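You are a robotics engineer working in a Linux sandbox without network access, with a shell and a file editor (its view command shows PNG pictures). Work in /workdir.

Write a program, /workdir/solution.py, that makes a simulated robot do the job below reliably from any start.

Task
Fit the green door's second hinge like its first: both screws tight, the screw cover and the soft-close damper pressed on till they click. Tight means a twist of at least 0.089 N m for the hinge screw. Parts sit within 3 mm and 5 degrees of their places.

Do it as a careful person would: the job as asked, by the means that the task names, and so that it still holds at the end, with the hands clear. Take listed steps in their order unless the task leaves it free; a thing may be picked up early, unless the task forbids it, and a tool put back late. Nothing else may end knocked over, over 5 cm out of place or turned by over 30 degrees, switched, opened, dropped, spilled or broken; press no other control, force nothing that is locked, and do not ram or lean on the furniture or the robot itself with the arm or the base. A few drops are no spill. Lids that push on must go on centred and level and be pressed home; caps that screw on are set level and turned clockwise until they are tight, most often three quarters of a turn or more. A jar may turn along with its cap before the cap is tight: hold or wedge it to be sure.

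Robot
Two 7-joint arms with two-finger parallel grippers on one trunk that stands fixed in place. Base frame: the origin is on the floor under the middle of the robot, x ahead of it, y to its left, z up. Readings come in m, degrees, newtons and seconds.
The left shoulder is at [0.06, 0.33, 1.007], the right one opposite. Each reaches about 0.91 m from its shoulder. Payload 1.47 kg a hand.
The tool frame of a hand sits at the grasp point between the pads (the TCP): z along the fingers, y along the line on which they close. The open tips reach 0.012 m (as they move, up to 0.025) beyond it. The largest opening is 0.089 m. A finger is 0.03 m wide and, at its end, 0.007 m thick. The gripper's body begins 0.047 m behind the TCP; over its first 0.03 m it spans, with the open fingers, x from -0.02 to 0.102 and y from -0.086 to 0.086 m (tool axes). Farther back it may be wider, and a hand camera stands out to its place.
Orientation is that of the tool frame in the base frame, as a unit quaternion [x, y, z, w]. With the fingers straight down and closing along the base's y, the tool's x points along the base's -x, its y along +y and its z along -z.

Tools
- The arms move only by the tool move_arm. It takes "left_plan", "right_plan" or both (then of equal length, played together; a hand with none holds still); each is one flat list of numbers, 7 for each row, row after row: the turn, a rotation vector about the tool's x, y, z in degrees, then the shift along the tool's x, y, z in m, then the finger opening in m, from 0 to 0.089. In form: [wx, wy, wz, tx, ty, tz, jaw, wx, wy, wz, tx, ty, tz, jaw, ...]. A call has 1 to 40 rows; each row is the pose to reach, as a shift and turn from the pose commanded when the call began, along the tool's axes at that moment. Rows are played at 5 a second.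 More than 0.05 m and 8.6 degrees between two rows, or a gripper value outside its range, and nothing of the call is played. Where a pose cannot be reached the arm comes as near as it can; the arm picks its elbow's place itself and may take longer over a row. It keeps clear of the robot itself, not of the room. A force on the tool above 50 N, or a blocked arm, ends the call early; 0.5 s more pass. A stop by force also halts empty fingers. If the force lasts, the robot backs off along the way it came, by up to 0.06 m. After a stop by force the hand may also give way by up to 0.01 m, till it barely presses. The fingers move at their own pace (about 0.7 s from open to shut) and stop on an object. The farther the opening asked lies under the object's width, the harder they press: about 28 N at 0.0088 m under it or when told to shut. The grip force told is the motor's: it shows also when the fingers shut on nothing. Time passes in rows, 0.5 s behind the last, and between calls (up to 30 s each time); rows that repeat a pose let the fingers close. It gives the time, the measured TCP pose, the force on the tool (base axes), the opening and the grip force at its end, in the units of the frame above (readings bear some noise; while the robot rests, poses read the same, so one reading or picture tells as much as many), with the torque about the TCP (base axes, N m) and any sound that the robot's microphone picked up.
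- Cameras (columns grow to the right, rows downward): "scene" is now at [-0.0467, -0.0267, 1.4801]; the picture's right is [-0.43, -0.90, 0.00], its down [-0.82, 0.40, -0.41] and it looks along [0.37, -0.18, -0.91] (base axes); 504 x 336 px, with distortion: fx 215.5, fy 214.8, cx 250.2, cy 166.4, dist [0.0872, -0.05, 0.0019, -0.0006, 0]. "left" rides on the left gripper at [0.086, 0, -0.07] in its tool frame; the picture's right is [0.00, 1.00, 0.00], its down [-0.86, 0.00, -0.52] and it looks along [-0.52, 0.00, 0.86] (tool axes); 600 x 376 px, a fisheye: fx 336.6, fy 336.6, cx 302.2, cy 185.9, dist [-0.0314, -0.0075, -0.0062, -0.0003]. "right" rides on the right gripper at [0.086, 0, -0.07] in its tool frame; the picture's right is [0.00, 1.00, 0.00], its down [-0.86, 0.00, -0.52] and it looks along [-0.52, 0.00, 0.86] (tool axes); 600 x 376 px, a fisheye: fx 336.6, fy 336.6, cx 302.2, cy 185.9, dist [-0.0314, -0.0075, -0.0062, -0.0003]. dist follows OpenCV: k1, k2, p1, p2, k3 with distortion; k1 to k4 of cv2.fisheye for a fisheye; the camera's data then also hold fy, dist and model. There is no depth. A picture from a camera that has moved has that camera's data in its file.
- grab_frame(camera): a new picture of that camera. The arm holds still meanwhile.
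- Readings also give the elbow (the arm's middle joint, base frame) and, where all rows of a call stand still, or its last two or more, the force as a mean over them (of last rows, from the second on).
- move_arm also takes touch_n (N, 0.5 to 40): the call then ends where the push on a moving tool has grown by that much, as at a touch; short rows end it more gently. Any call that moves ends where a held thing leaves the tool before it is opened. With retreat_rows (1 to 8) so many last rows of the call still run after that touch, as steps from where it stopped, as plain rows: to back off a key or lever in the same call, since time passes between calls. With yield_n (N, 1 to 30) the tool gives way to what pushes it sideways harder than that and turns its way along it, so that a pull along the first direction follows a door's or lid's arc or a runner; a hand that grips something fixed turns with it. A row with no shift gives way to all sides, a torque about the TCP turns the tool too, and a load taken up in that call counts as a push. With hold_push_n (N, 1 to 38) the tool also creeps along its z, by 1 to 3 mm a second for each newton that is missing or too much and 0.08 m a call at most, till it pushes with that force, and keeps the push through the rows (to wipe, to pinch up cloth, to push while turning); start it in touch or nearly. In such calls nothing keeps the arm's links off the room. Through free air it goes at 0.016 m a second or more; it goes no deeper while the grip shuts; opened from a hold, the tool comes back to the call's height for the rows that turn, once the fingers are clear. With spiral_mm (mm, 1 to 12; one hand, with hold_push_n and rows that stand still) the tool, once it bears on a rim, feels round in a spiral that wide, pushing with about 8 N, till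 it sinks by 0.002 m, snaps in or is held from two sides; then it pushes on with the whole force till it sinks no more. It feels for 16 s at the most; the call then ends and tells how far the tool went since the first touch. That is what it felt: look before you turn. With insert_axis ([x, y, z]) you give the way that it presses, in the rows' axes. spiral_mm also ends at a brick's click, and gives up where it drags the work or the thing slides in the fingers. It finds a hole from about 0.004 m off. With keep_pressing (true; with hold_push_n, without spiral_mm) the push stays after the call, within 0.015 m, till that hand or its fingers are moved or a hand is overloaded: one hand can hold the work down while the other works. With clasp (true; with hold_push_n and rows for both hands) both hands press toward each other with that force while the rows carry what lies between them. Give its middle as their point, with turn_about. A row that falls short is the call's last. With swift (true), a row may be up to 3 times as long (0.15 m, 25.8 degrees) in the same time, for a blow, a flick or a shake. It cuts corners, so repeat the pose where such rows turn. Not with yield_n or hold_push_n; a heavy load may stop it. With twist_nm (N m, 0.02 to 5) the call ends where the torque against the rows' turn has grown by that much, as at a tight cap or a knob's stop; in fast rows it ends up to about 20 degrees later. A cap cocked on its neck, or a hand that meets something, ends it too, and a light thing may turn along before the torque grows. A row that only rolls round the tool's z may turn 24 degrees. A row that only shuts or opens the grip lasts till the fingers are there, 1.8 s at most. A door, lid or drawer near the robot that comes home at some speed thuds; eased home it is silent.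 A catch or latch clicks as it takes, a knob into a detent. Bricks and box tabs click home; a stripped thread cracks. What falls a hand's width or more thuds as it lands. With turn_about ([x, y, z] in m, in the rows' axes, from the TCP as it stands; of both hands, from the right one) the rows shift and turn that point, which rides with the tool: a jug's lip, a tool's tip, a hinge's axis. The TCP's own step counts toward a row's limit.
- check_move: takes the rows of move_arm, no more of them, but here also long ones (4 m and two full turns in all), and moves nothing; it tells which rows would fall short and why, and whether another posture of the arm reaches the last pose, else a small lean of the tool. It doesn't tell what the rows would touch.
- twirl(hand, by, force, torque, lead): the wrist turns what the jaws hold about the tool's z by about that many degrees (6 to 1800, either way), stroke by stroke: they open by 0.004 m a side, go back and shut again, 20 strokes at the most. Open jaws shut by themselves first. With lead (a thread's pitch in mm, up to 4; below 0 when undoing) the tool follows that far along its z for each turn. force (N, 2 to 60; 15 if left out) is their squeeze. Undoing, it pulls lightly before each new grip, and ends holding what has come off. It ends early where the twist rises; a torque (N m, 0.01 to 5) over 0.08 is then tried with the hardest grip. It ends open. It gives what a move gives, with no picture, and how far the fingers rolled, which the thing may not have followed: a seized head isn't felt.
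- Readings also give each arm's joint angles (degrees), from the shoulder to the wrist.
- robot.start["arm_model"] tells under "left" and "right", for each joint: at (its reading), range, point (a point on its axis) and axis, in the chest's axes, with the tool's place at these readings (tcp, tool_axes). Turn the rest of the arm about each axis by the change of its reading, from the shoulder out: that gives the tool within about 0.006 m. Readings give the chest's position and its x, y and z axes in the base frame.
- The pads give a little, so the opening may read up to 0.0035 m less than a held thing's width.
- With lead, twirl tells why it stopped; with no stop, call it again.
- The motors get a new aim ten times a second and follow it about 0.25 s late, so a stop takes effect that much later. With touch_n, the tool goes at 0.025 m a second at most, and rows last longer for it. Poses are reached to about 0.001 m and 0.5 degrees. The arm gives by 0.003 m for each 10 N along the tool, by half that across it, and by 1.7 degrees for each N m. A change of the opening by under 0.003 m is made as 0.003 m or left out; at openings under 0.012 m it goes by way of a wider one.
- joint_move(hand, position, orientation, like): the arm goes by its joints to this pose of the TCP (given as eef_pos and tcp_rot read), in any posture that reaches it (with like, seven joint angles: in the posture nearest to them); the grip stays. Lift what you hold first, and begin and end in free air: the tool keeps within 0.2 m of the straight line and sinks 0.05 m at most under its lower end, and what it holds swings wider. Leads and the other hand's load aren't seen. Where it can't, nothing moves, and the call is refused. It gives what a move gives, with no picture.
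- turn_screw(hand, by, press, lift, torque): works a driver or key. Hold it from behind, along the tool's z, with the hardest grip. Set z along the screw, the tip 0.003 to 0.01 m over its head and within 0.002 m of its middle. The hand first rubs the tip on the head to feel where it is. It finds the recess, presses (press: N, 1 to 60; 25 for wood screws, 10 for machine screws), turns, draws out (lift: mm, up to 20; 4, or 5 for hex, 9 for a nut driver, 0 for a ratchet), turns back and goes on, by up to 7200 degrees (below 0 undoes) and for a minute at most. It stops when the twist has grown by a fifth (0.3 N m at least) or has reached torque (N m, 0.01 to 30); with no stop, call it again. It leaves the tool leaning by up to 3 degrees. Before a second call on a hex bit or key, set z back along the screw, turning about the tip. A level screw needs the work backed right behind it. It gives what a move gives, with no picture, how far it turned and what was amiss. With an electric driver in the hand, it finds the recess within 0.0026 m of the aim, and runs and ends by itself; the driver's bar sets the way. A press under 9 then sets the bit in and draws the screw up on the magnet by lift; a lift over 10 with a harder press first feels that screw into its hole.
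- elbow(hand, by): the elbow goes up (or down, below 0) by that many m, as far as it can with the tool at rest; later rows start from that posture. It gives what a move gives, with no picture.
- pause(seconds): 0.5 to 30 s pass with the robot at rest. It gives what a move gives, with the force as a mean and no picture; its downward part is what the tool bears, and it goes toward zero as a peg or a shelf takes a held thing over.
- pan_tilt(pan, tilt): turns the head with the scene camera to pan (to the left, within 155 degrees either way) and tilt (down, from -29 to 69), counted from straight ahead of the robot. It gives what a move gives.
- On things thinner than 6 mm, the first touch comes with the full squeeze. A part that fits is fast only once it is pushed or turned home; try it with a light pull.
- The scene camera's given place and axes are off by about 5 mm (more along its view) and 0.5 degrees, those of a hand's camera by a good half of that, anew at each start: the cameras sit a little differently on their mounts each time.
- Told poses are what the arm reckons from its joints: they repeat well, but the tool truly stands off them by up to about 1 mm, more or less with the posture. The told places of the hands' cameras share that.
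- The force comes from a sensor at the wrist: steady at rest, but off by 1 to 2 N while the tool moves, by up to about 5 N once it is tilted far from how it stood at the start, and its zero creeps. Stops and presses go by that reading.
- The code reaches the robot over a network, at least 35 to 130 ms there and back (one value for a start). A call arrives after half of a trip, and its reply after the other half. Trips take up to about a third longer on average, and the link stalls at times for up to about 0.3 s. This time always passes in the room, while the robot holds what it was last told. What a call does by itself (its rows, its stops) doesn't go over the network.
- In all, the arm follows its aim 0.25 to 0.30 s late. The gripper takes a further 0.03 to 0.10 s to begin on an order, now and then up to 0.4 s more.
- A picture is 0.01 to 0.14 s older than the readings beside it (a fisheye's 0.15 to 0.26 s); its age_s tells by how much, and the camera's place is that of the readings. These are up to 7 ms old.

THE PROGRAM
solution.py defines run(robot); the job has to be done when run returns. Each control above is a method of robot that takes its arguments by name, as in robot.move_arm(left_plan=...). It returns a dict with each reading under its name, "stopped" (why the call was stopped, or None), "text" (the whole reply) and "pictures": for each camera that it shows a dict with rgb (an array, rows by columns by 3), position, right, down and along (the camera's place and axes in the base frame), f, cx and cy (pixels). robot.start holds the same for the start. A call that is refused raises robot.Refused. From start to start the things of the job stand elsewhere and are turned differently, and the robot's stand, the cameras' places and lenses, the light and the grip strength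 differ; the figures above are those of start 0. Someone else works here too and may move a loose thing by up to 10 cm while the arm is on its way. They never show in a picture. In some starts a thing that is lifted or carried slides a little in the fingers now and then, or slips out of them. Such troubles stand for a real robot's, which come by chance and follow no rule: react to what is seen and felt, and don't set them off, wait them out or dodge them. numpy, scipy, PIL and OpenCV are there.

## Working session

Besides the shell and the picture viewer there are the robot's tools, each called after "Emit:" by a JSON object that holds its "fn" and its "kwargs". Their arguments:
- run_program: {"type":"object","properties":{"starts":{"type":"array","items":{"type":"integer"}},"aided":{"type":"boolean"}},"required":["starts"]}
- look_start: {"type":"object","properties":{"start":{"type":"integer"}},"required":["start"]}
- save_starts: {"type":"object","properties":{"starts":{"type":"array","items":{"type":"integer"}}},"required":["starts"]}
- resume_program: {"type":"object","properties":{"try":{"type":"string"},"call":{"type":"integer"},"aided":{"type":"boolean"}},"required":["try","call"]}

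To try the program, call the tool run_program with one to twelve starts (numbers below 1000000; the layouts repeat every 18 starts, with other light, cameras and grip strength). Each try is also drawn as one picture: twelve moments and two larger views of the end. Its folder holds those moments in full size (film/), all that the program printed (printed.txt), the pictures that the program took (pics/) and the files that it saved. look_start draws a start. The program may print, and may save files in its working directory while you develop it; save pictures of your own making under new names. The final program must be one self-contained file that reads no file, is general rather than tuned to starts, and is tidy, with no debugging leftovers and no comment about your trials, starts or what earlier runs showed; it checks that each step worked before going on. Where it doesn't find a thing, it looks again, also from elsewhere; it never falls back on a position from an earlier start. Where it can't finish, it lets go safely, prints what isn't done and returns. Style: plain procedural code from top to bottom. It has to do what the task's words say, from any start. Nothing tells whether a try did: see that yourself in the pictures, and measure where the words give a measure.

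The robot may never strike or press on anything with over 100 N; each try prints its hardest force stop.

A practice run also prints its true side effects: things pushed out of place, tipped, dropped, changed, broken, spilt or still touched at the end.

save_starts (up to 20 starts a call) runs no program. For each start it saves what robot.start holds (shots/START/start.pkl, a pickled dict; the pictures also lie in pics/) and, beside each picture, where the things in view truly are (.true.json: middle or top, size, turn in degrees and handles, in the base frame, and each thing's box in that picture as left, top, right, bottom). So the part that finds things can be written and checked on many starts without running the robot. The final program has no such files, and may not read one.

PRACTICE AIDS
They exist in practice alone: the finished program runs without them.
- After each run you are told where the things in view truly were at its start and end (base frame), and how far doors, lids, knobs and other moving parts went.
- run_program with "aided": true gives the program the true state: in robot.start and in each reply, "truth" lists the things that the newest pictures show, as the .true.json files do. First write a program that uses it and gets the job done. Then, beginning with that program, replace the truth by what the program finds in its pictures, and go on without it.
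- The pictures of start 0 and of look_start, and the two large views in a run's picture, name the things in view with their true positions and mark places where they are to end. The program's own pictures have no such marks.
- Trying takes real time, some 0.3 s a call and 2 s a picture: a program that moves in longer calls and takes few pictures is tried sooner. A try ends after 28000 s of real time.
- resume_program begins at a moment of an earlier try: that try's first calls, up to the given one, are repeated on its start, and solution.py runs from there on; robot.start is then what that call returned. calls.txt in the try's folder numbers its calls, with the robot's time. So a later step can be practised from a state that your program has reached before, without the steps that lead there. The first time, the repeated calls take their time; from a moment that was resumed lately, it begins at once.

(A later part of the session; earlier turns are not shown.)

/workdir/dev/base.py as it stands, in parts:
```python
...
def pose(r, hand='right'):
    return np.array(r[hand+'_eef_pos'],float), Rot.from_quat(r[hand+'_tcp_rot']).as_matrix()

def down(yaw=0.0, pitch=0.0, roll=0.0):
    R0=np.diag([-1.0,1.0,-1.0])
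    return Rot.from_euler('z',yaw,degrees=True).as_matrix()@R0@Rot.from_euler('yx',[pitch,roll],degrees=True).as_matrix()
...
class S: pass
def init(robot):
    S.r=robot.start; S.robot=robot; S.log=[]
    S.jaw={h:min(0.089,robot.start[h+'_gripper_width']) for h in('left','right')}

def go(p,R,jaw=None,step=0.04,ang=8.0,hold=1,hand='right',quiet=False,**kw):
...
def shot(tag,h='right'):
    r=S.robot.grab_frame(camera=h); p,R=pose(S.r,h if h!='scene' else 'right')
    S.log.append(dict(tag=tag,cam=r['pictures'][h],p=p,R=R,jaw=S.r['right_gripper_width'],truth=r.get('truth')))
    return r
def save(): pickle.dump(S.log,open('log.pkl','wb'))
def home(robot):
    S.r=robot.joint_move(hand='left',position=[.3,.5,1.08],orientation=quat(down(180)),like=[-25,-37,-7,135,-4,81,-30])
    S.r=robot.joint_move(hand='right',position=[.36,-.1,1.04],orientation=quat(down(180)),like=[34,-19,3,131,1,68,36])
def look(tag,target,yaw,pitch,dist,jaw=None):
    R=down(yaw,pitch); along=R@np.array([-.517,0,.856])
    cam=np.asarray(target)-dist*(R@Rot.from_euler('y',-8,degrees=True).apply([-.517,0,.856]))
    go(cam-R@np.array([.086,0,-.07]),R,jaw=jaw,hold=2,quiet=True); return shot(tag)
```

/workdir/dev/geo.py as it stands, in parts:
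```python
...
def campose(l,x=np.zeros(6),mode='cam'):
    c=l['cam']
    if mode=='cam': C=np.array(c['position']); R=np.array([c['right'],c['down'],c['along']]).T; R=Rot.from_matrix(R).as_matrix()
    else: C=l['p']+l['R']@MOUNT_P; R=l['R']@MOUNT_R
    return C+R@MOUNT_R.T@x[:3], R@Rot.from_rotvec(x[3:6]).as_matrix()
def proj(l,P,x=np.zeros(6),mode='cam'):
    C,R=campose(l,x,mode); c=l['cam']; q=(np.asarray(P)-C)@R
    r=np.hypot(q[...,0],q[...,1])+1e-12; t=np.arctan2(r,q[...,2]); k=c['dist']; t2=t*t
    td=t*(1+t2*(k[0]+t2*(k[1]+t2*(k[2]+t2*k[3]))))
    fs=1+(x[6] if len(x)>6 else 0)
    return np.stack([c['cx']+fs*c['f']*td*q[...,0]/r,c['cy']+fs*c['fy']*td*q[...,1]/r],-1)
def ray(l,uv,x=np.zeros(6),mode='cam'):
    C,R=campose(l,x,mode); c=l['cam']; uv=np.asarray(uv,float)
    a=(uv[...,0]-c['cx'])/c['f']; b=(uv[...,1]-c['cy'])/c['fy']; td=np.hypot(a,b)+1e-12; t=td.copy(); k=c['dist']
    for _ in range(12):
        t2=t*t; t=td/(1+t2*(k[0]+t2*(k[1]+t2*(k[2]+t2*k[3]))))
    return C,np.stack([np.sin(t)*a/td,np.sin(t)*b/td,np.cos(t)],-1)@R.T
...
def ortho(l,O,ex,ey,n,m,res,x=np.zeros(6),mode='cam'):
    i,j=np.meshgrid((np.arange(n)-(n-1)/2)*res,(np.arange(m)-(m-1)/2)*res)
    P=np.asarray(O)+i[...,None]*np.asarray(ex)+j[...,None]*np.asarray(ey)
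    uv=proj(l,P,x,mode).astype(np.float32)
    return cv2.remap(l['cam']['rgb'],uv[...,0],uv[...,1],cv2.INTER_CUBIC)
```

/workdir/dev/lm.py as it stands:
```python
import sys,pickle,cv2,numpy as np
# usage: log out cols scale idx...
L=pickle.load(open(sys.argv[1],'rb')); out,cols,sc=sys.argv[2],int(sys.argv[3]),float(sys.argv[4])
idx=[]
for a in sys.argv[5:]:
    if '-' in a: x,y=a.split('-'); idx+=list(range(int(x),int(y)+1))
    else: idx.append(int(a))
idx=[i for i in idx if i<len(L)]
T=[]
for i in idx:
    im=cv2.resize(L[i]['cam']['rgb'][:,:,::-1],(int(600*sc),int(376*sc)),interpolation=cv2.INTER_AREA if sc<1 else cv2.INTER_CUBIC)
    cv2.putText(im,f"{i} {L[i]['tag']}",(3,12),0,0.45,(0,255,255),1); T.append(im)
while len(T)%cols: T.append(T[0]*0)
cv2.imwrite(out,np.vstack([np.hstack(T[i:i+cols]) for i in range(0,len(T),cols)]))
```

```bash
cd /workdir/dev; cat > ba2.py <<'E'
from geo import *
L=pickle.load(open('../runs/003_start0/log.pkl','rb')); D=pickle.load(open('dots.pkl','rb'))
P0=np.array([[.428,-.031,.765],[.428,-.0755,.765],[.2935,-.097,.755],[.2935,-.136,.755]])
for mode in['cam','tool']:
  for nx in (6,7):
    x=np.zeros(nx);P=P0.copy()
    for tol in(18,8,4,4):
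        obs=[]
        for i in range(1,38):
            if not len(D[i]): continue
            for k in range(4):
                uv=proj(L[i],P[k],x,mode); d=np.linalg.norm(D[i]-uv,axis=1); C,_=campose(L[i]); v=C-P[k]
                if d.min()<tol and v[2]/np.linalg.norm(v)>.55 and np.linalg.norm(v)<.33: obs.append((i,k,D[i][d.argmin()]))
        def f(v): 
            PP=v[nx:].reshape(-1,3); return np.concatenate([proj(L[i],PP[k],v[:nx],mode)-uv for i,k,uv in obs])
        s=least_squares(f,np.r_[x,P.ravel()],loss='soft_l1',f_scale=.7,x_scale=.001); x=s.x[:nx];P=s.x[nx:].reshape(-1,3)
    print(mode,len(obs),'rms',np.sqrt(np.mean(s.fun**2)),np.median(np.abs(s.fun)),x[:3]*1000,np.degrees(x[3:6]),x[6:]);print(P, np.linalg.norm(P[0]-P[1]),np.linalg.norm(P[2]-P[3]))
    if nx==6: 
        print([(i,k,*np.round(r,1).tolist()) for (i,k,_),r in zip(obs,s.fun.reshape(-1,2))]); np.save(f'x003_{mode}.npy',x)
E
python3 ba2.py
```

```text
cam 56 rms 0.3975565508356591 0.20366807976313694 [ 0.2423  2.2009 -3.5792] [-0.2134  0.0496 -0.0707] []
[[ 0.4252 -0.0324  0.7618]
 [ 0.4252 -0.0775  0.762 ]
 [ 0.2911 -0.0999  0.7558]
 [ 0.2912 -0.14    0.7558]] 0.045088862212872755 0.04007274935310112
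[(1, 0, 0.2, 0.3), (1, 1, 0.4, 0.4), (2, 0, -0.1, -0.1), (2, 1, -0.1, -0.0), (3, 0, -0.1, -0.1), (3, 1, -0.1, 0.1), (4, 1, 0.6, -0.1), (5, 0, 0.4, 0.0), (5, 1, 0.4, 0.0), (5, 2, 0.2, 0.2), (5, 3, 0.3, 0.0), (6, 0, 0.1, -0.0), (6, 1, 0.2, 0.1), (6, 2, 0.0, 0.3), (6, 3, 0.1, 0.0), (7, 0, 0.4, 0.3), (7, 1, 0.5, 0.2), (7, 3, 0.0, 0.2), (8, 0, 0.4, -0.0), (8, 1, 0.5, 0.1), (10, 0, -0.4, 0.3), (10, 1, -0.3, 0.4), (10, 2, -0.6, 0.0), (11, 0, -0.2, 0.0), (11, 1, -0.2, 0.2), (13, 2, -0.1, 0.0), (13, 3, -0.1, -0.3), (14, 0, -0.6, -0.1), (15, 0, 0.0, -0.2), (15, 1, 0.1, -0.5), (16, 0, -0.0, -0.0), (16, 1, -0.3, -0.2), (18, 0, -0.1, -0.1), (18, 2, -0.1, -0.4), (19, 0, 0.1, 0.2), (23, 2, -0.1, -0.4), (24, 2, -0.1, 0.4), (24, 3, 0.0, 0.6), (26, 0, -0.2, 0.2), (26, 1, -0.4, 0.1), (26, 2, -0.5, 0.1), (26, 3, 0.0, -0.1), (27, 2, 0.2, -0.1), (27, 3, -0.1, -0.4), (28, 2, 0.7, 0.7), (28, 3, 0.5, 0.5), (29, 0, -0.4, -0.6), (29, 2, -0.4, -0.4), (29, 3, -0.6, -0.6), (30, 0, -0.4, 0.2), (30, 1, -0.5, 0.0), (30, 2, 2.2, -1.2), (30, 3, -0.5, -0.4), (31, 1, -0.7, -0.3), (33, 1, 0.5, -0.4), (33, 2, 0.7, -0.0)]
cam 56 rms 0.3957726065510233 0.2062281765931182 [ 0.3401  2.1945 -3.7968] [-0.2043  0.0527 -0.0701] [0.001]
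[[ 0.4252 -0.0324  0.7618]
 [ 0.4252 -0.0775  0.762 ]
 [ 0.2911 -0.0999  0.7558]
 [ 0.2912 -0.14    0.7558]] 0.04508730622431394 0.04008398586540786
tool 56 rms 0.3301539999704388 0.16561826502553956 [ 0.4335  2.2162 -3.4538] [-0.2121  0.0508  0.0031] []
[[ 0.4242 -0.0325  0.7617]
 [ 0.4241 -0.0776  0.7619]
 [ 0.29   -0.1     0.7557]
 [ 0.29   -0.14    0.7556]] 0.04502313451521419 0.04000306499828445
[(1, 0, 0.2, 0.1), (1, 1, 0.2, 0.2), (2, 0, -0.0, -0.3), (2, 1, -0.2, -0.3), (3, 0, -0.1, -0.3), (3, 1, -0.2, -0.1), (4, 1, 0.1, 0.1), (5, 0, 0.0, 0.3), (5, 1, -0.1, 0.4), (5, 2, -0.4, 0.3), (5, 3, -0.5, 0.2), (6, 0, 0.1, -0.1), (6, 1, 0.2, 0.0), (6, 2, 0.1, 0.3), (6, 3, 0.2, 0.2), (7, 0, 0.2, 0.0), (7, 1, 0.1, 0.1), (7, 3, -0.2, 0.1), (8, 0, -0.1, 0.2), (8, 1, -0.1, 0.3), (10, 0, -0.2, 0.2), (10, 1, -0.2, 0.2), (10, 2, -0.3, -0.1), (11, 0, 0.5, -0.1), (11, 1, 0.4, 0.1), (13, 2, 0.1, 0.5), (13, 3, 0.0, 0.2), (14, 0, -0.1, 0.2), (15, 0, -0.3, -0.2), (15, 1, -0.2, -0.4), (16, 0, -0.0, -0.2), (16, 1, -0.3, -0.3), (18, 0, -0.0, 0.5), (18, 2, -0.2, 0.1), (19, 0, -0.1, 0.1), (23, 2, -0.5, -0.2), (24, 2, 0.2, -0.2), (24, 3, 0.1, -0.2), (26, 0, 0.3, 0.0), (26, 1, -0.1, 0.0), (26, 2, -0.1, -0.2), (26, 3, 0.4, -0.3), (27, 2, 0.4, 0.1), (27, 3, 0.1, 0.0), (28, 2, -0.1, -0.1), (28, 3, -0.5, -0.1), (29, 0, 0.0, -0.3), (29, 2, 0.4, -0.1), (29, 3, 0.1, -0.3), (30, 0, 0.1, 0.3), (30, 1, -0.1, 0.3), (30, 2, 2.4, -0.7), (30, 3, -0.5, 0.2), (31, 1, -0.1, -0.5), (33, 1, 0.1, -0.0), (33, 2, 0.3, 0.2)]
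tool 56 rms 0.32901216761441443 0.1657104058975989 [ 0.4879  2.2184 -3.5748] [-0.207   0.0509  0.0039] [0.0006]
[[ 0.4242 -0.0325  0.7617]
 [ 0.4241 -0.0775  0.7619]
 [ 0.29   -0.1     0.7557]
 [ 0.29   -0.14    0.7556]] 0.04502218913432175 0.040012084340884095
```

```bash
cd /workdir/dev; cat >> geo.py <<'E'
def grid_ortho(l,O,ex,ey,w,h,res,x,tick=0.005,title=''):
    n,m=int(w/res),int(h/res); im=ortho(l,O,ex,ey,n,m,res,x,'tool')[:,:,::-1].copy()
    im=(255*(im/255.)**0.7).astype(np.uint8); ov=im.copy()
    for k in range(-30,31):
        u=int(round((n-1)/2+k*tick/res)); v=int(round((m-1)/2+k*tick/res)); col=(0,0,255) if k==0 else ((255,255,0) if k%2==0 else (255,160,0))
        cv2.line(ov,(u,0),(u,m),col,1); cv2.line(ov,(0,v),(n,v),col,1)
    im=cv2.addWeighted(im,.8,ov,.2,0)
    for k in range(-30,31,2):
        u=int(round((n-1)/2+k*tick/res)); v=int(round((m-1)/2+k*tick/res))
        cv2.putText(im,str(int(k*tick*1000)),(u-8,m-3),0,.33,(0,255,255),1); cv2.putText(im,str(int(k*tick*1000)),(1,v+3),0,.33,(0,255,255),1)
    cv2.putText(im,title,(25,12),0,.45,(0,255,255),1); return im
def sheet(T,cols,out='../view/a.png'):
    H=max(t.shape[0] for t in T);W=max(t.shape[1] for t in T); M=np.zeros(((len(T)+cols-1)//cols*H,cols*W,3),np.uint8)
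    for k,t in enumerate(T): M[k//cols*H:k//cols*H+t.shape[0],k%cols*W:k%cols*W+t.shape[1]]=t
    cv2.imwrite(out,M)
E
cat > m1.py <<'E'
from geo import *
L=pickle.load(open('../runs/003_start0/log.pkl','rb')); x=np.load('x003_tool.npy')
X,Y,Z=np.eye(3)
T=[grid_ortho(L[2],[.4242,-.055,.762],X,-Y,.11,.09,.0002,x,title='bore')]
for i,z in[(10,.773),(15,.773)]:
    T.append(grid_ortho(L[i],[.4042,.095,z],X,-Y,.11,.09,.0002,x,title=f'{i} z{z}'))
T.append(grid_ortho(L[14],[.3942,.095-.011,.782],X,-Z,.11,.09,.0002,x,title='14 side'))
T.append(grid_ortho(L[15],[.3942,.095,.805],X,-Y,.11,.09,.0002,x,title='15 z.805'))
T.append(grid_ortho(L[10],[.3942,.095,.805],X,-Y,.11,.09,.0002,x,title='10 z.805'))
sheet(T,3)
E
python3 m1.py
```

```text
(no output)
```

View /workdir/view/a.png

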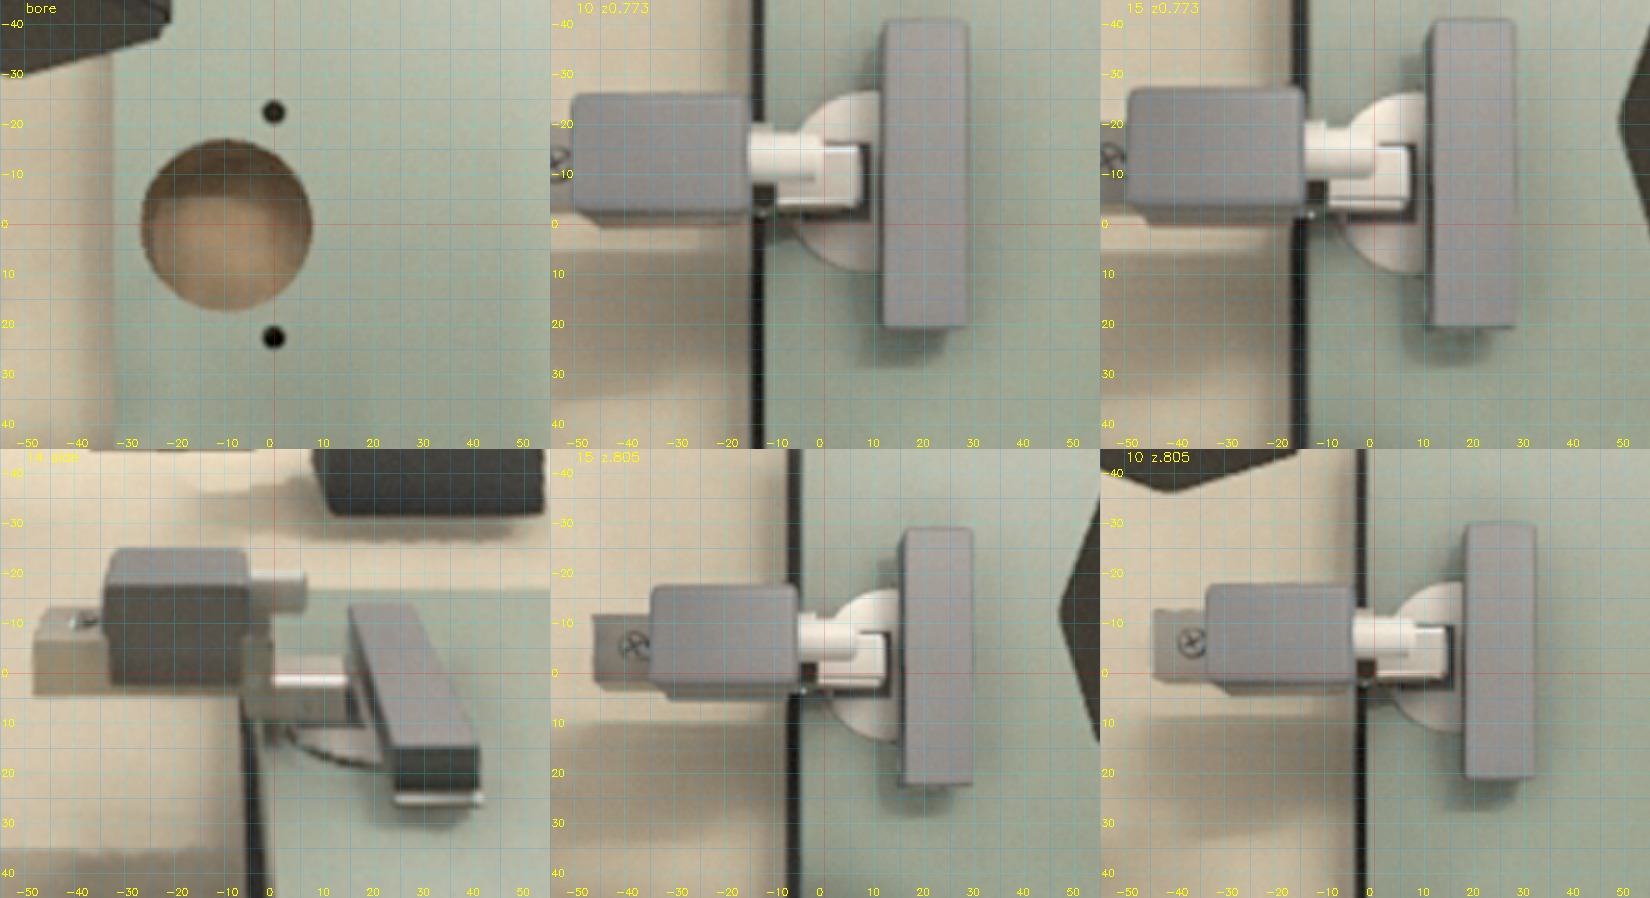

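```bash
cd /workdir; cat > dev/ex1.py <<'E'
def run(robot):
    init(robot); home(robot)
    H=[0.302,0.0,0.752]
    look('top',[.33,-.03,.75],180,30,.3)
    for yaw,pitch,dist in[(180,30,.17),(246,30,.17),(246,-10,.18),(156,-5,.18),(156,-35,.17),(110,-10,.18),(66,30,.17),(66,-30,.18),(20,0,.18),(-24,-10,.18)]:
        look('hinge',H,yaw,pitch,dist)
    go([.3,0.0,.9],down(40),quiet=True)
    for yaw,pitch,dist in[(-9,-20,.14),(40,0,.14),(81,30,.14),(81,-20,.15),(171,30,.14),(171,-15,.15)]:
        look('screw',[0.375,0.023,0.743],yaw,pitch,dist)
    go([.35,-0.05,.88],down(180),quiet=True)
    look('bore',[.42,-.055,.76],180,10,.2)
    look('bore',[.42,-.055,.76],200,30,.2)
    go([.35,-0.05,1.02],down(180),quiet=True)
    go([.35,-0.05,1.02],down(60),quiet=True)
    for yaw,pitch,dist,z in[(0,-25,.25,.85),(-10,-40,.2,.83)]:
        look('driver',[0.486,-0.247,z],yaw,pitch,dist)
    go([.33,-0.2,1.04],down(0),quiet=True)
    look('driver',[0.486,-0.247,.966],0,20,.2)
    go([.4,-0.1,1.04],down(0),quiet=True)
    go([.4,-0.05,1.0],down(90),quiet=True)
    go([.4,0.30,1.02],down(270,-55),hand='left')
    for yaw,jaw in[(90,.089),(90,.03),(90,0.006),(180,.006),(270,.006)]:
        go([.4,0.0,1.0],down(yaw),jaw=jaw,hold=4,quiet=True); shot('hand','left'); S.log[-1]['rp']=pose(S.r)
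    save()
E
cat dev/base.py dev/ex1.py > solution.py
```

```text
(no output)
```

Emit:
{"fn": "run_program", "kwargs": {"starts": [14], "aided": true}}

```text
start 14: the program ran to its end; ended at 85 s after 64 calls; force stops 0; side effects: none; picture: runs/004_start14/film.png
truly, at the start (base frame, m): loose cup hinge middle [0.302, 0.0, 0.752], turned 156.0 degrees; hinge screw middle [0.375, 0.023, 0.743], turned 171.0 degrees; hinge screw middle [0.376, -0.172, 0.743], turned -154.0 degrees; hinge screw cover middle [0.278, -0.231, 0.745], turned 95.0 degrees; soft-close damper middle [0.323, 0.211, 0.751], turned -163.0 degrees; electric cross screwdriver middle [0.486, -0.247, 0.899], turned -105.0 degrees; way bar (green end pushed in: it drives in; red: o middle [0.482, -0.246, 0.848], slid to 0.005 (shut -0.005, open 0.005); electric cross screwdriver shaft middle [0.487, -0.247, 0.795], turned to 0.0 degrees (shut 0.0, open 360.0); tool block middle [0.487, -0.247, 0.775], turned -105.0 degrees; handover label middle [0.433, 0.335, 0.8], turned -90.0 degrees; label feeder middle [0.474, 0.335, 0.77], turned -90.0 degrees; hinge leaflet middle [0.709, -0.015, 0.873], turned -90.0 degrees
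truly, at the end (base frame, m): loose cup hinge middle [0.302, 0.0, 0.752], turned 156.0 degrees; hinge screw middle [0.322, 0.088, 0.743], turned 177.0 degrees; hinge screw middle [0.376, -0.172, 0.743], turned -154.0 degrees; hinge screw cover middle [0.278, -0.231, 0.745], turned 95.0 degrees; soft-close damper middle [0.323, 0.211, 0.751], turned -163.0 degrees; handover label middle [0.433, 0.335, 0.8], turned -90.0 degrees; label feeder middle [0.474, 0.335, 0.77], turned -90.0 degrees; electric cross screwdriver middle [0.486, -0.247, 0.899], turned -105.0 degrees; way bar (green end pushed in: it drives in; red: o middle [0.482, -0.246, 0.848], slid to 0.005 (shut -0.005, open 0.005); handover box right inner wall middle [0.357, 0.432, 0.741], turned to -0.0 degrees (shut 90.0, open 0.0); handover box right wall top middle [0.357, 0.464, 0.741], turned to -0.0 degrees (shut 90.0, open 0.0); electric cross screwdriver shaft middle [0.487, -0.247, 0.795], turned to 0.0 degrees (shut 0.0, open 360.0); handover box right outer wall middle [0.357, 0.497, 0.741], turned to -0.0 degrees (shut 90.0, open 0.0); tool block middle [0.487, -0.247, 0.775], turned -105.0 degrees; handover box right back ear middle [0.437, 0.507, 0.741], turned to 0.0 degrees (shut 90.0, open 0.0); hinge leaflet middle [0.709, -0.015, 0.873], turned -90.0 degrees
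truly, parts that move: way bar (green end pushed in: it drives in; red: o slides from -5 (shut) to 5 (open) mm: 5 at the start, 5 to 5 on the way, 5 at the end; electric cross screwdriver shaft turns from 0 (shut) to 360 (open) degrees: 0 at the start, 0 to 0 on the way, 0 at the end; handover box right front ear turns from 90 (shut) to 0 (open) degrees: -0 at the start, -0 to -0 on the way, -0 at the end; handover box right outer wall turns from 90 (shut) to 0 (open) degrees: -0 at the start, -0 to -0 on the way, -0 at the end; handover box right wall top turns from 90 (shut) to 0 (open) degrees: -0 at the start, -0 to -0 on the way, -0 at the end; handover box right inner wall turns from 90 (shut) to 0 (open) degrees: -0 at the start, -0 to -0 on the way, -0 at the end; handover box front wall turns from 90 (shut) to 0 (open) degrees: 0 at the start, 0 to 0 on the way, 0 at the end; handover box right back ear turns from 90 (shut) to 0 (open) degrees: 0 at the start, 0 to 0 on the way, 0 at the end
go right [ 0.3327 -0.0137  0.819 ] err [-3.1  8.9 -0.9] [ -2.26  -0.63 -19.08] None [-0.6, -0.3, 0.4] 0.0888 0.0 [96.7, 81.6, -91.4, 106.2, -99.4, -94.6, 175.2] []
go right [ 0.3503 -0.0215  0.7905] err [-19.6  12.5  23.6] [ -6.08  25.95 -16.6 ] None [-0.4, -0.4, 0.2] 0.0888 0.0 [94.3, 79.8, -88.7, 106.1, -99.6, -94.8, 175.2] []
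go right [ 0.3154 -0.0369  0.8158] err [15.7 26.6 -1.6] [ -9.66   0.86 -62.19] None [-0.4, 0.2, 0.2] 0.0888 0.0 [94.3, 79.9, -88.8, 106.4, -99.6, -94.8, 175.4] []
go right [0.3071 0.0114 0.8162] err [ 24.  -21.6  -2. ] [  20.52  -27.16 -106.55] None [-0.5, 0.2, 0.2] 0.0888 0.1 [94.3, 79.8, -88.8, 106.4, -99.6, -94.8, 175.4] []
go right [ 0.2781 -0.0536  0.7985] err [51.6 40.8 15.5] [ -34.61   13.73 -100.58] None [-0.4, -0.1, 0.3] 0.0888 0.1 [94.6, 79.6, -88.8, 107.7, -99.3, -94.6, 175.3] []
go right [ 0.2761 -0.0094  0.8216] err [53.7 -3.2 -7.5] [ -11.32   -4.38 -151.67] None [-0.4, -0.1, 0.2] 0.0888 0.1 [94.6, 79.6, -88.8, 107.7, -99.3, -94.6, 175.3] []
go right [0.3777 0.04   0.7776] err [-1.5 -4.5  0.6] [-1.86 -4.88  6.98] None [-0.7, 0.1, 0.7] 0.0888 0.1 [60.2, 82.1, -34.8, 28.2, -157.6, -95.9, -28.5] []
go right [ 0.4773 -0.247   1.0598] err [-43.5  14.3  -4.8] [-0.32 -6.11 -0.17] None [0.0, 0.0, 0.2] 0.0888 0.0 [18.4, 24.2, -9.0, 75.0, -173.6, -94.8, 9.4] []
go left [0.4  0.3  1.02] err [0.  0.3 0.3] [ 0.36 -0.09 -0.37] None [-0.8, 1.0, -0.7] 0.0888 0.0 [-30.7, -13.5, 3.2, 133.2, 47.1, 93.2, 50.5] []
go right [0.4 0.  1. ] err [-0.3  0.7 -0.3] [-0.25 -0.08 53.53] None [-0.4, -0.1, -0.3] 0.0056 0.0 [51.1, 32.3, -12.0, 67.8, -173.8, -80.6, -176.5] []
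```

```bash
cd /workdir; python3 dev/lm.py runs/004_start14/log.pkl view/a.png 6 0.5 0-18;  python3 dev/lm.py runs/004_start14/log.pkl view/b.png 3 0.9 19-26
```

```text
(no output)
```

View /workdir/view/a.png

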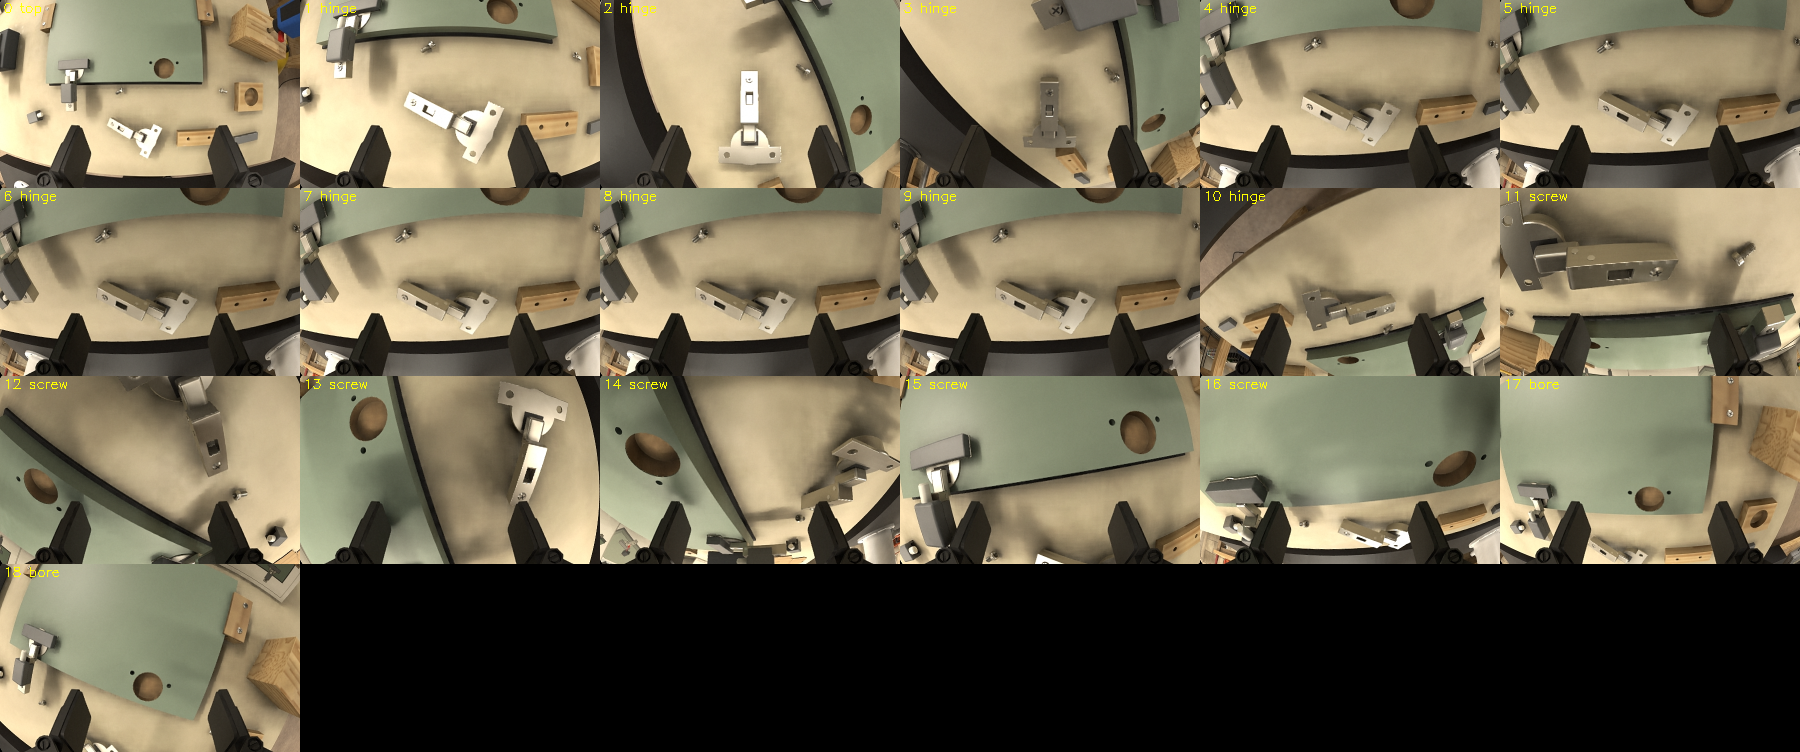

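View /workdir/view/b.png

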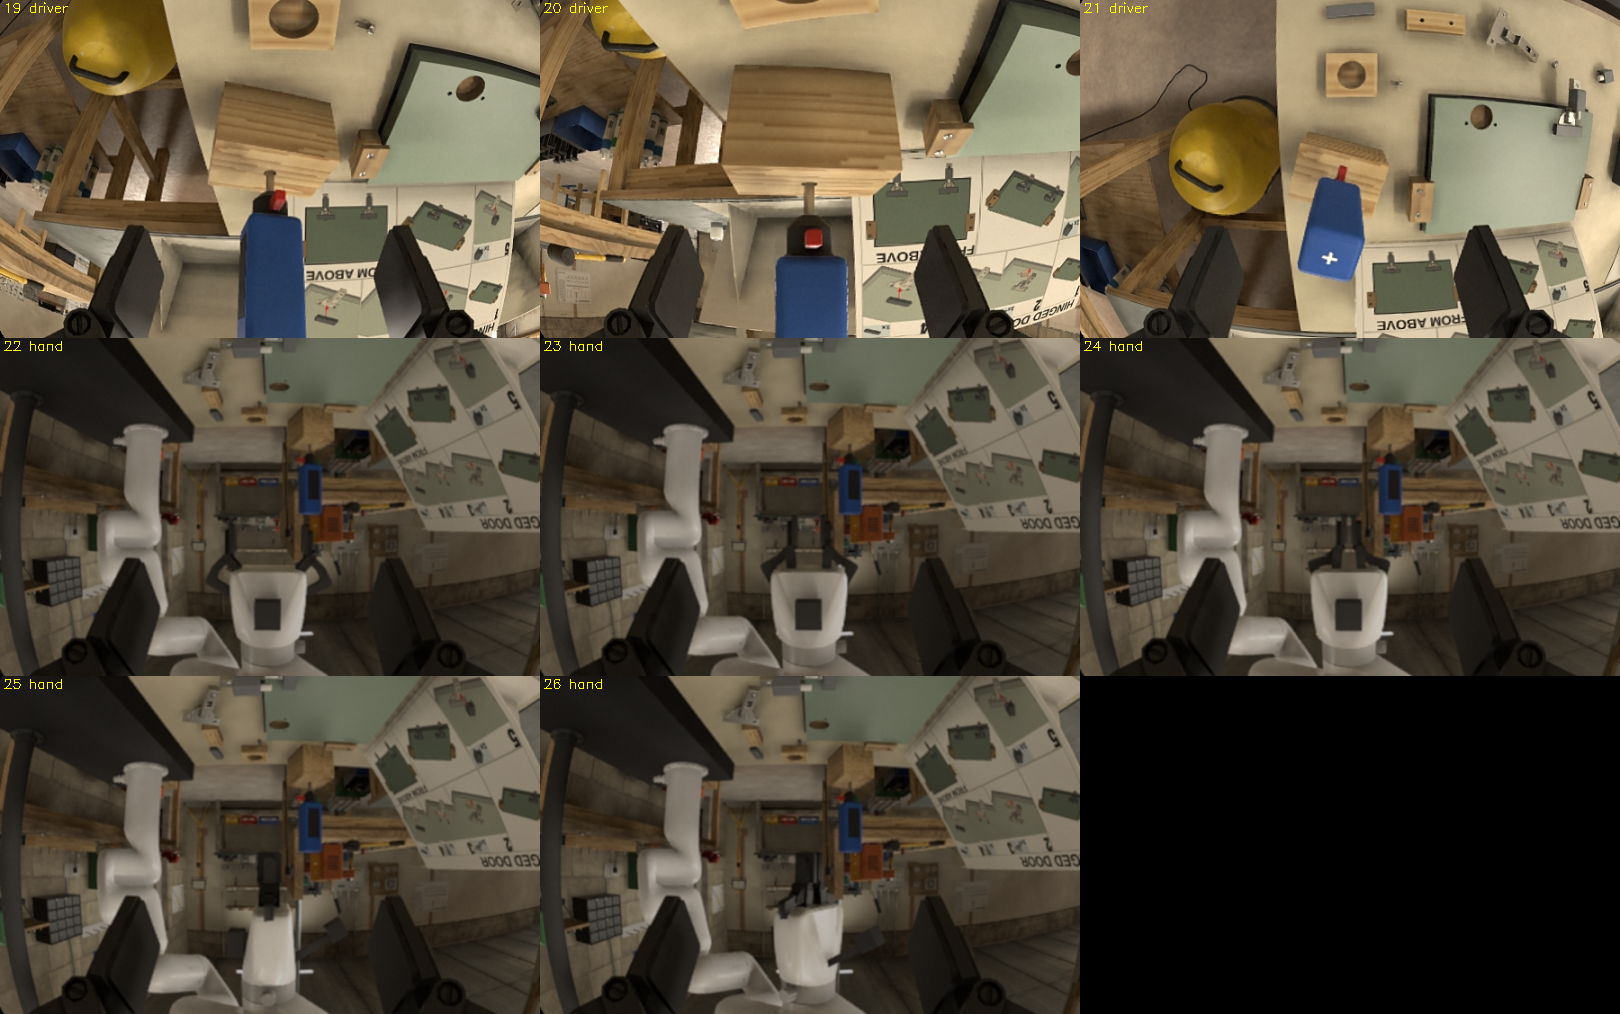

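```bash
cd /workdir/dev; cat >> geo.py <<'E'
def dots(l):
    g=l['cam']['rgb'].astype(np.float32).mean(2); bg=cv2.morphologyEx(cv2.GaussianBlur(g,(0,0),.7),cv2.MORPH_CLOSE,cv2.getStructuringElement(2,(21,21)))
    d=1-g/np.maximum(bg,1); lab,n=ndi.label((d>.55)&(bg>40)); out=[]
    for k,s in enumerate(ndi.find_objects(lab)):
        m=lab==k+1
        if 6<m.sum()<260 and s[0].start>2 and s[1].start>2 and s[0].stop<373 and s[1].stop<597:
            mm=ndi.binary_dilation(m,iterations=2); w=np.clip((d-.15)/.6,0,1)*mm; cy,cx=ndi.center_of_mass(w); out.append((cx,cy))
    return np.array(out).reshape(-1,2)
def calib(L,idx,P0):
    D={i:dots(L[i]) for i in idx}; x=np.zeros(6);P=np.array(P0,float)
    for tol in(16,8,3,2):
        obs=[]
        for i in idx:
            if not len(D[i]): continue
            for k in range(len(P)):
                uv=proj(L[i],P[k],x,'tool'); d=np.linalg.norm(D[i]-uv,axis=1); C,_=campose(L[i]); v=C-P[k]
                if d.min()<tol and v[2]/np.linalg.norm(v)>.55 and np.linalg.norm(v)<.36: obs.append((i,k,D[i][d.argmin()]))
        def f(v): 
            PP=v[6:].reshape(-1,3); return np.concatenate([proj(L[i],PP[k],v[:6],'tool')-uv for i,k,uv in obs]+[(PP-P0).ravel()*20])
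        s=least_squares(f,np.r_[x,P.ravel()],loss='soft_l1',f_scale=.7,x_scale=.001); x=s.x[:6];P=s.x[6:].reshape(-1,3)
    print(len(obs),'med',np.median(np.abs(s.fun)),x[:3]*1000,np.degrees(x[3:6]));print(P); return x,P
def tri(obs,x):
    A=np.zeros((3,3));b=np.zeros(3)
    for l,uv in obs:
        C,d=ray(l,uv,x,'tool'); M=np.eye(3)-np.outer(d,d); A+=M;b+=M@C
    return np.linalg.solve(A,b)
E
cat > m2.py <<'E'
from geo import *
L=pickle.load(open('../runs/004_start14/log.pkl','rb'))
x,P=calib(L,list(range(0,22)),[[.4242,-.0325,.762],[.4242,-.0775,.762],[.29,-.1,.756],[.29,-.14,.756]]); np.save('x004.npy',x)
X,Y,Z=np.eye(3)
# hinge frame: ex across, ey along (toward cup), ez up
best=None
R=Rot.from_euler('z',156,degrees=True).as_matrix()@Rot.from_euler('x',19,degrees=True).as_matrix()
print(R)
c=np.array([0.302,0.0,0.752]); ex,ey,ez=R.T
T=[]
for i,dz in[(1,.016),(2,.016),(1,-.002),(2,-.002)]:
    T.append(grid_ortho(L[i],c+dz*ez,ey,ex,.11,.075,.0002,x,title=f'{i} dz{dz}'))
for i,dx in[(11,.0085),(14,-.0085)]:
    T.append(grid_ortho(L[i],c+dx*ex,ey,-ez,.11,.075,.0002,x,title=f'{i} dx{dx}'))
sheet(T,3)
E
python3 m2.py
```

```text
33 med 0.15686064818666523 [0.2298 1.7286 4.9199] [-0.2052  0.0776  0.0757]
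[[ 0.4241 -0.0324  0.7616]
 [ 0.4242 -0.0774  0.7617]
 [ 0.2905 -0.0999  0.7558]
 [ 0.2905 -0.1398  0.7558]]
[[-0.9135 -0.3846  0.1324]
 [ 0.4067 -0.8638  0.2974]
 [ 0.      0.3256  0.9455]]
```

View /workdir/view/a.png

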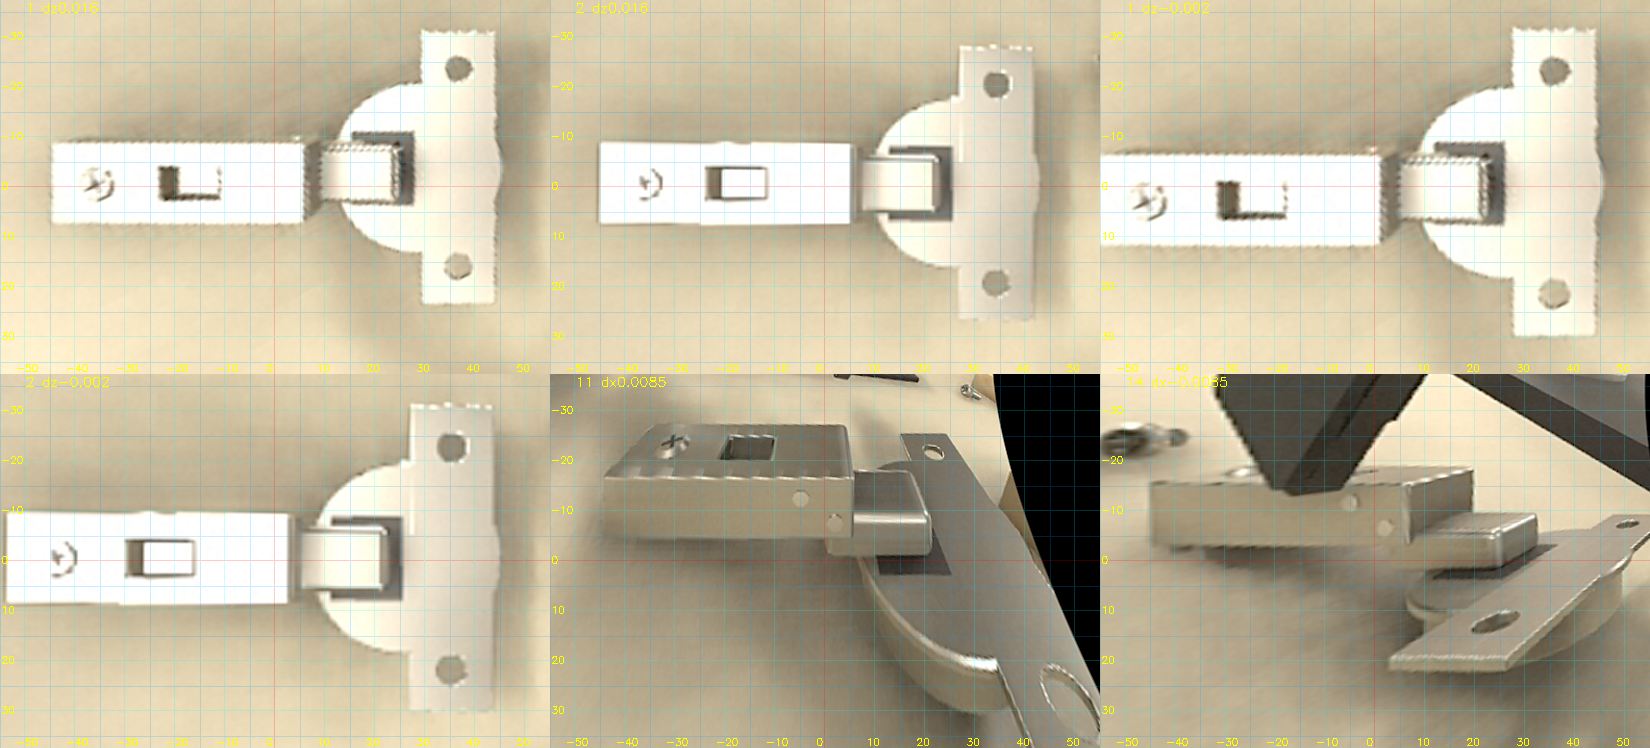

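```bash
cd /workdir/dev; cat > m3.py <<'E'
from geo import *
L=pickle.load(open('../runs/003_start0/log.pkl','rb')); x=np.load('x003_tool.npy')
L4=pickle.load(open('../runs/004_start14/log.pkl','rb')); x4=np.load('x004.npy')
X,Y,Z=np.eye(3)
def fr(yaw): 
    R=Rot.from_euler('z',yaw,degrees=True).as_matrix(); return R.T
T=[]
ex,ey,ez=fr(-113)
for i in(28,29,30):
    T.append(grid_ortho(L[i],[0.351,-0.068,0.7435],ey,ex,.03,.022,.000075,x,tick=.002,title=f'{i}'))
ex,ey,ez=fr(171)
T.append(grid_ortho(L4[1],[0.375,0.023,0.7435],ey,ex,.03,.022,.000075,x4,tick=.002,title='b1'))
ex,ey,ez=fr(137); c=np.array([0.282,0.062,0.751])
T.append(grid_ortho(L[18],c+.011*ez,ey,ex,.06,.044,.00015,x,tick=.005,title='18 top'))
T.append(grid_ortho(L[17],c+.0075*ey,ex,-ez,.06,.044,.00015,x,tick=.005,title='17 front+'))
T.append(grid_ortho(L[20],c-.011*ex,ey,-ez,.06,.044,.00015,x,tick=.005,title='20 side-'))
T.append(grid_ortho(L[22],c-.0225*ey,ex,-ez,.06,.044,.00015,x,tick=.005,title='22 back'))
for i in(22,24,25):
    p,R=L4[i]['rp']; T.append(grid_ortho(L4[i],p+[0,0,.06],X,-Z,.28,.206,.0007,np.zeros(6),tick=.01,title='hand (0 = 60 behind TCP)'))
T.append(grid_ortho(L4[22],[.487,-.247,.87],X,-Z,.28,.206,.0007,np.zeros(6),tick=.01,title='driver z.87'))
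sheet(T,4)
E
python3 m3.py
```

```text
(no output)
```

View /workdir/view/a.png

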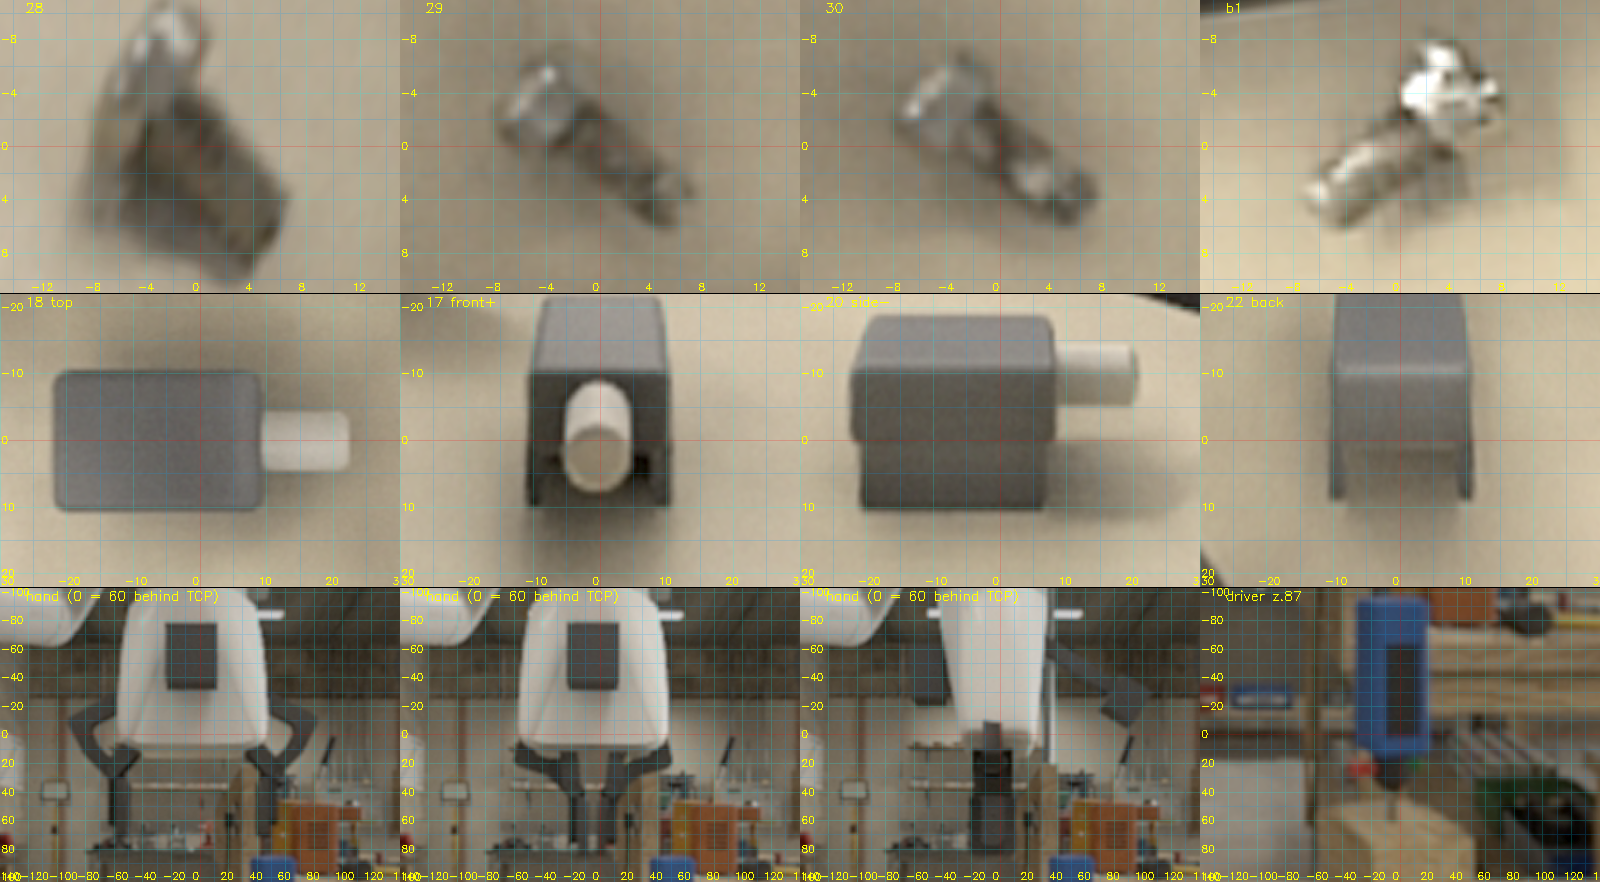

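```bash
cd /workdir/dev; cat > m4.py <<'E'
from geo import *
L=pickle.load(open('../runs/003_start0/log.pkl','rb')); x=np.load('x003_tool.npy')
T=[]
for i,(cx,cy,w) in[(38,(115,300,180)),(38,(485,300,180)),(41,(260,280,180)),(43,(300,280,180))]:
    im=L[i]['cam']['rgb'][:,:,::-1]; im=(255*(im/255.)**0.45).astype(np.uint8); k=4.5
    M=np.array([[k,0,-(cx-w/2)*k],[0,k,-(cy-80)*k]]); t=cv2.warpAffine(im,M,(int(w*k),int(160*k)),flags=cv2.INTER_CUBIC)
    for u in range(0,600,20): cv2.putText(t,str(u),(int((u-cx+w/2)*k),10),0,.35,(0,0,255),1); cv2.line(t,(int((u-cx+w/2)*k),0),(int((u-cx+w/2)*k),20),(0,0,255))
    for v in range(0,400,20): cv2.putText(t,str(v),(0,int((v-cy+80)*k)),0,.35,(0,0,255),1); cv2.line(t,(0,int((v-cy+80)*k)),(30,int((v-cy+80)*k)),(0,0,255))
    l=L[i]; tip={38:.012,41:.0252,43:.025}[i]
    for s in(-1,1):
        for xx in(-.015,.015):
            for dy in(0,.007):
                for z in(tip,tip-.03):
                    u,v=proj(l,l['p']+l['R']@[xx,s*(l['jaw']/2+dy),z],x,'tool'); cv2.circle(t,(int((u-cx+w/2)*k),int((v-cy+80)*k)),2,(0,255,0),-1)
    T.append(t)
sheet(T[:3:2],2)
E
python3 m4.py
```

```text
(no output)
```

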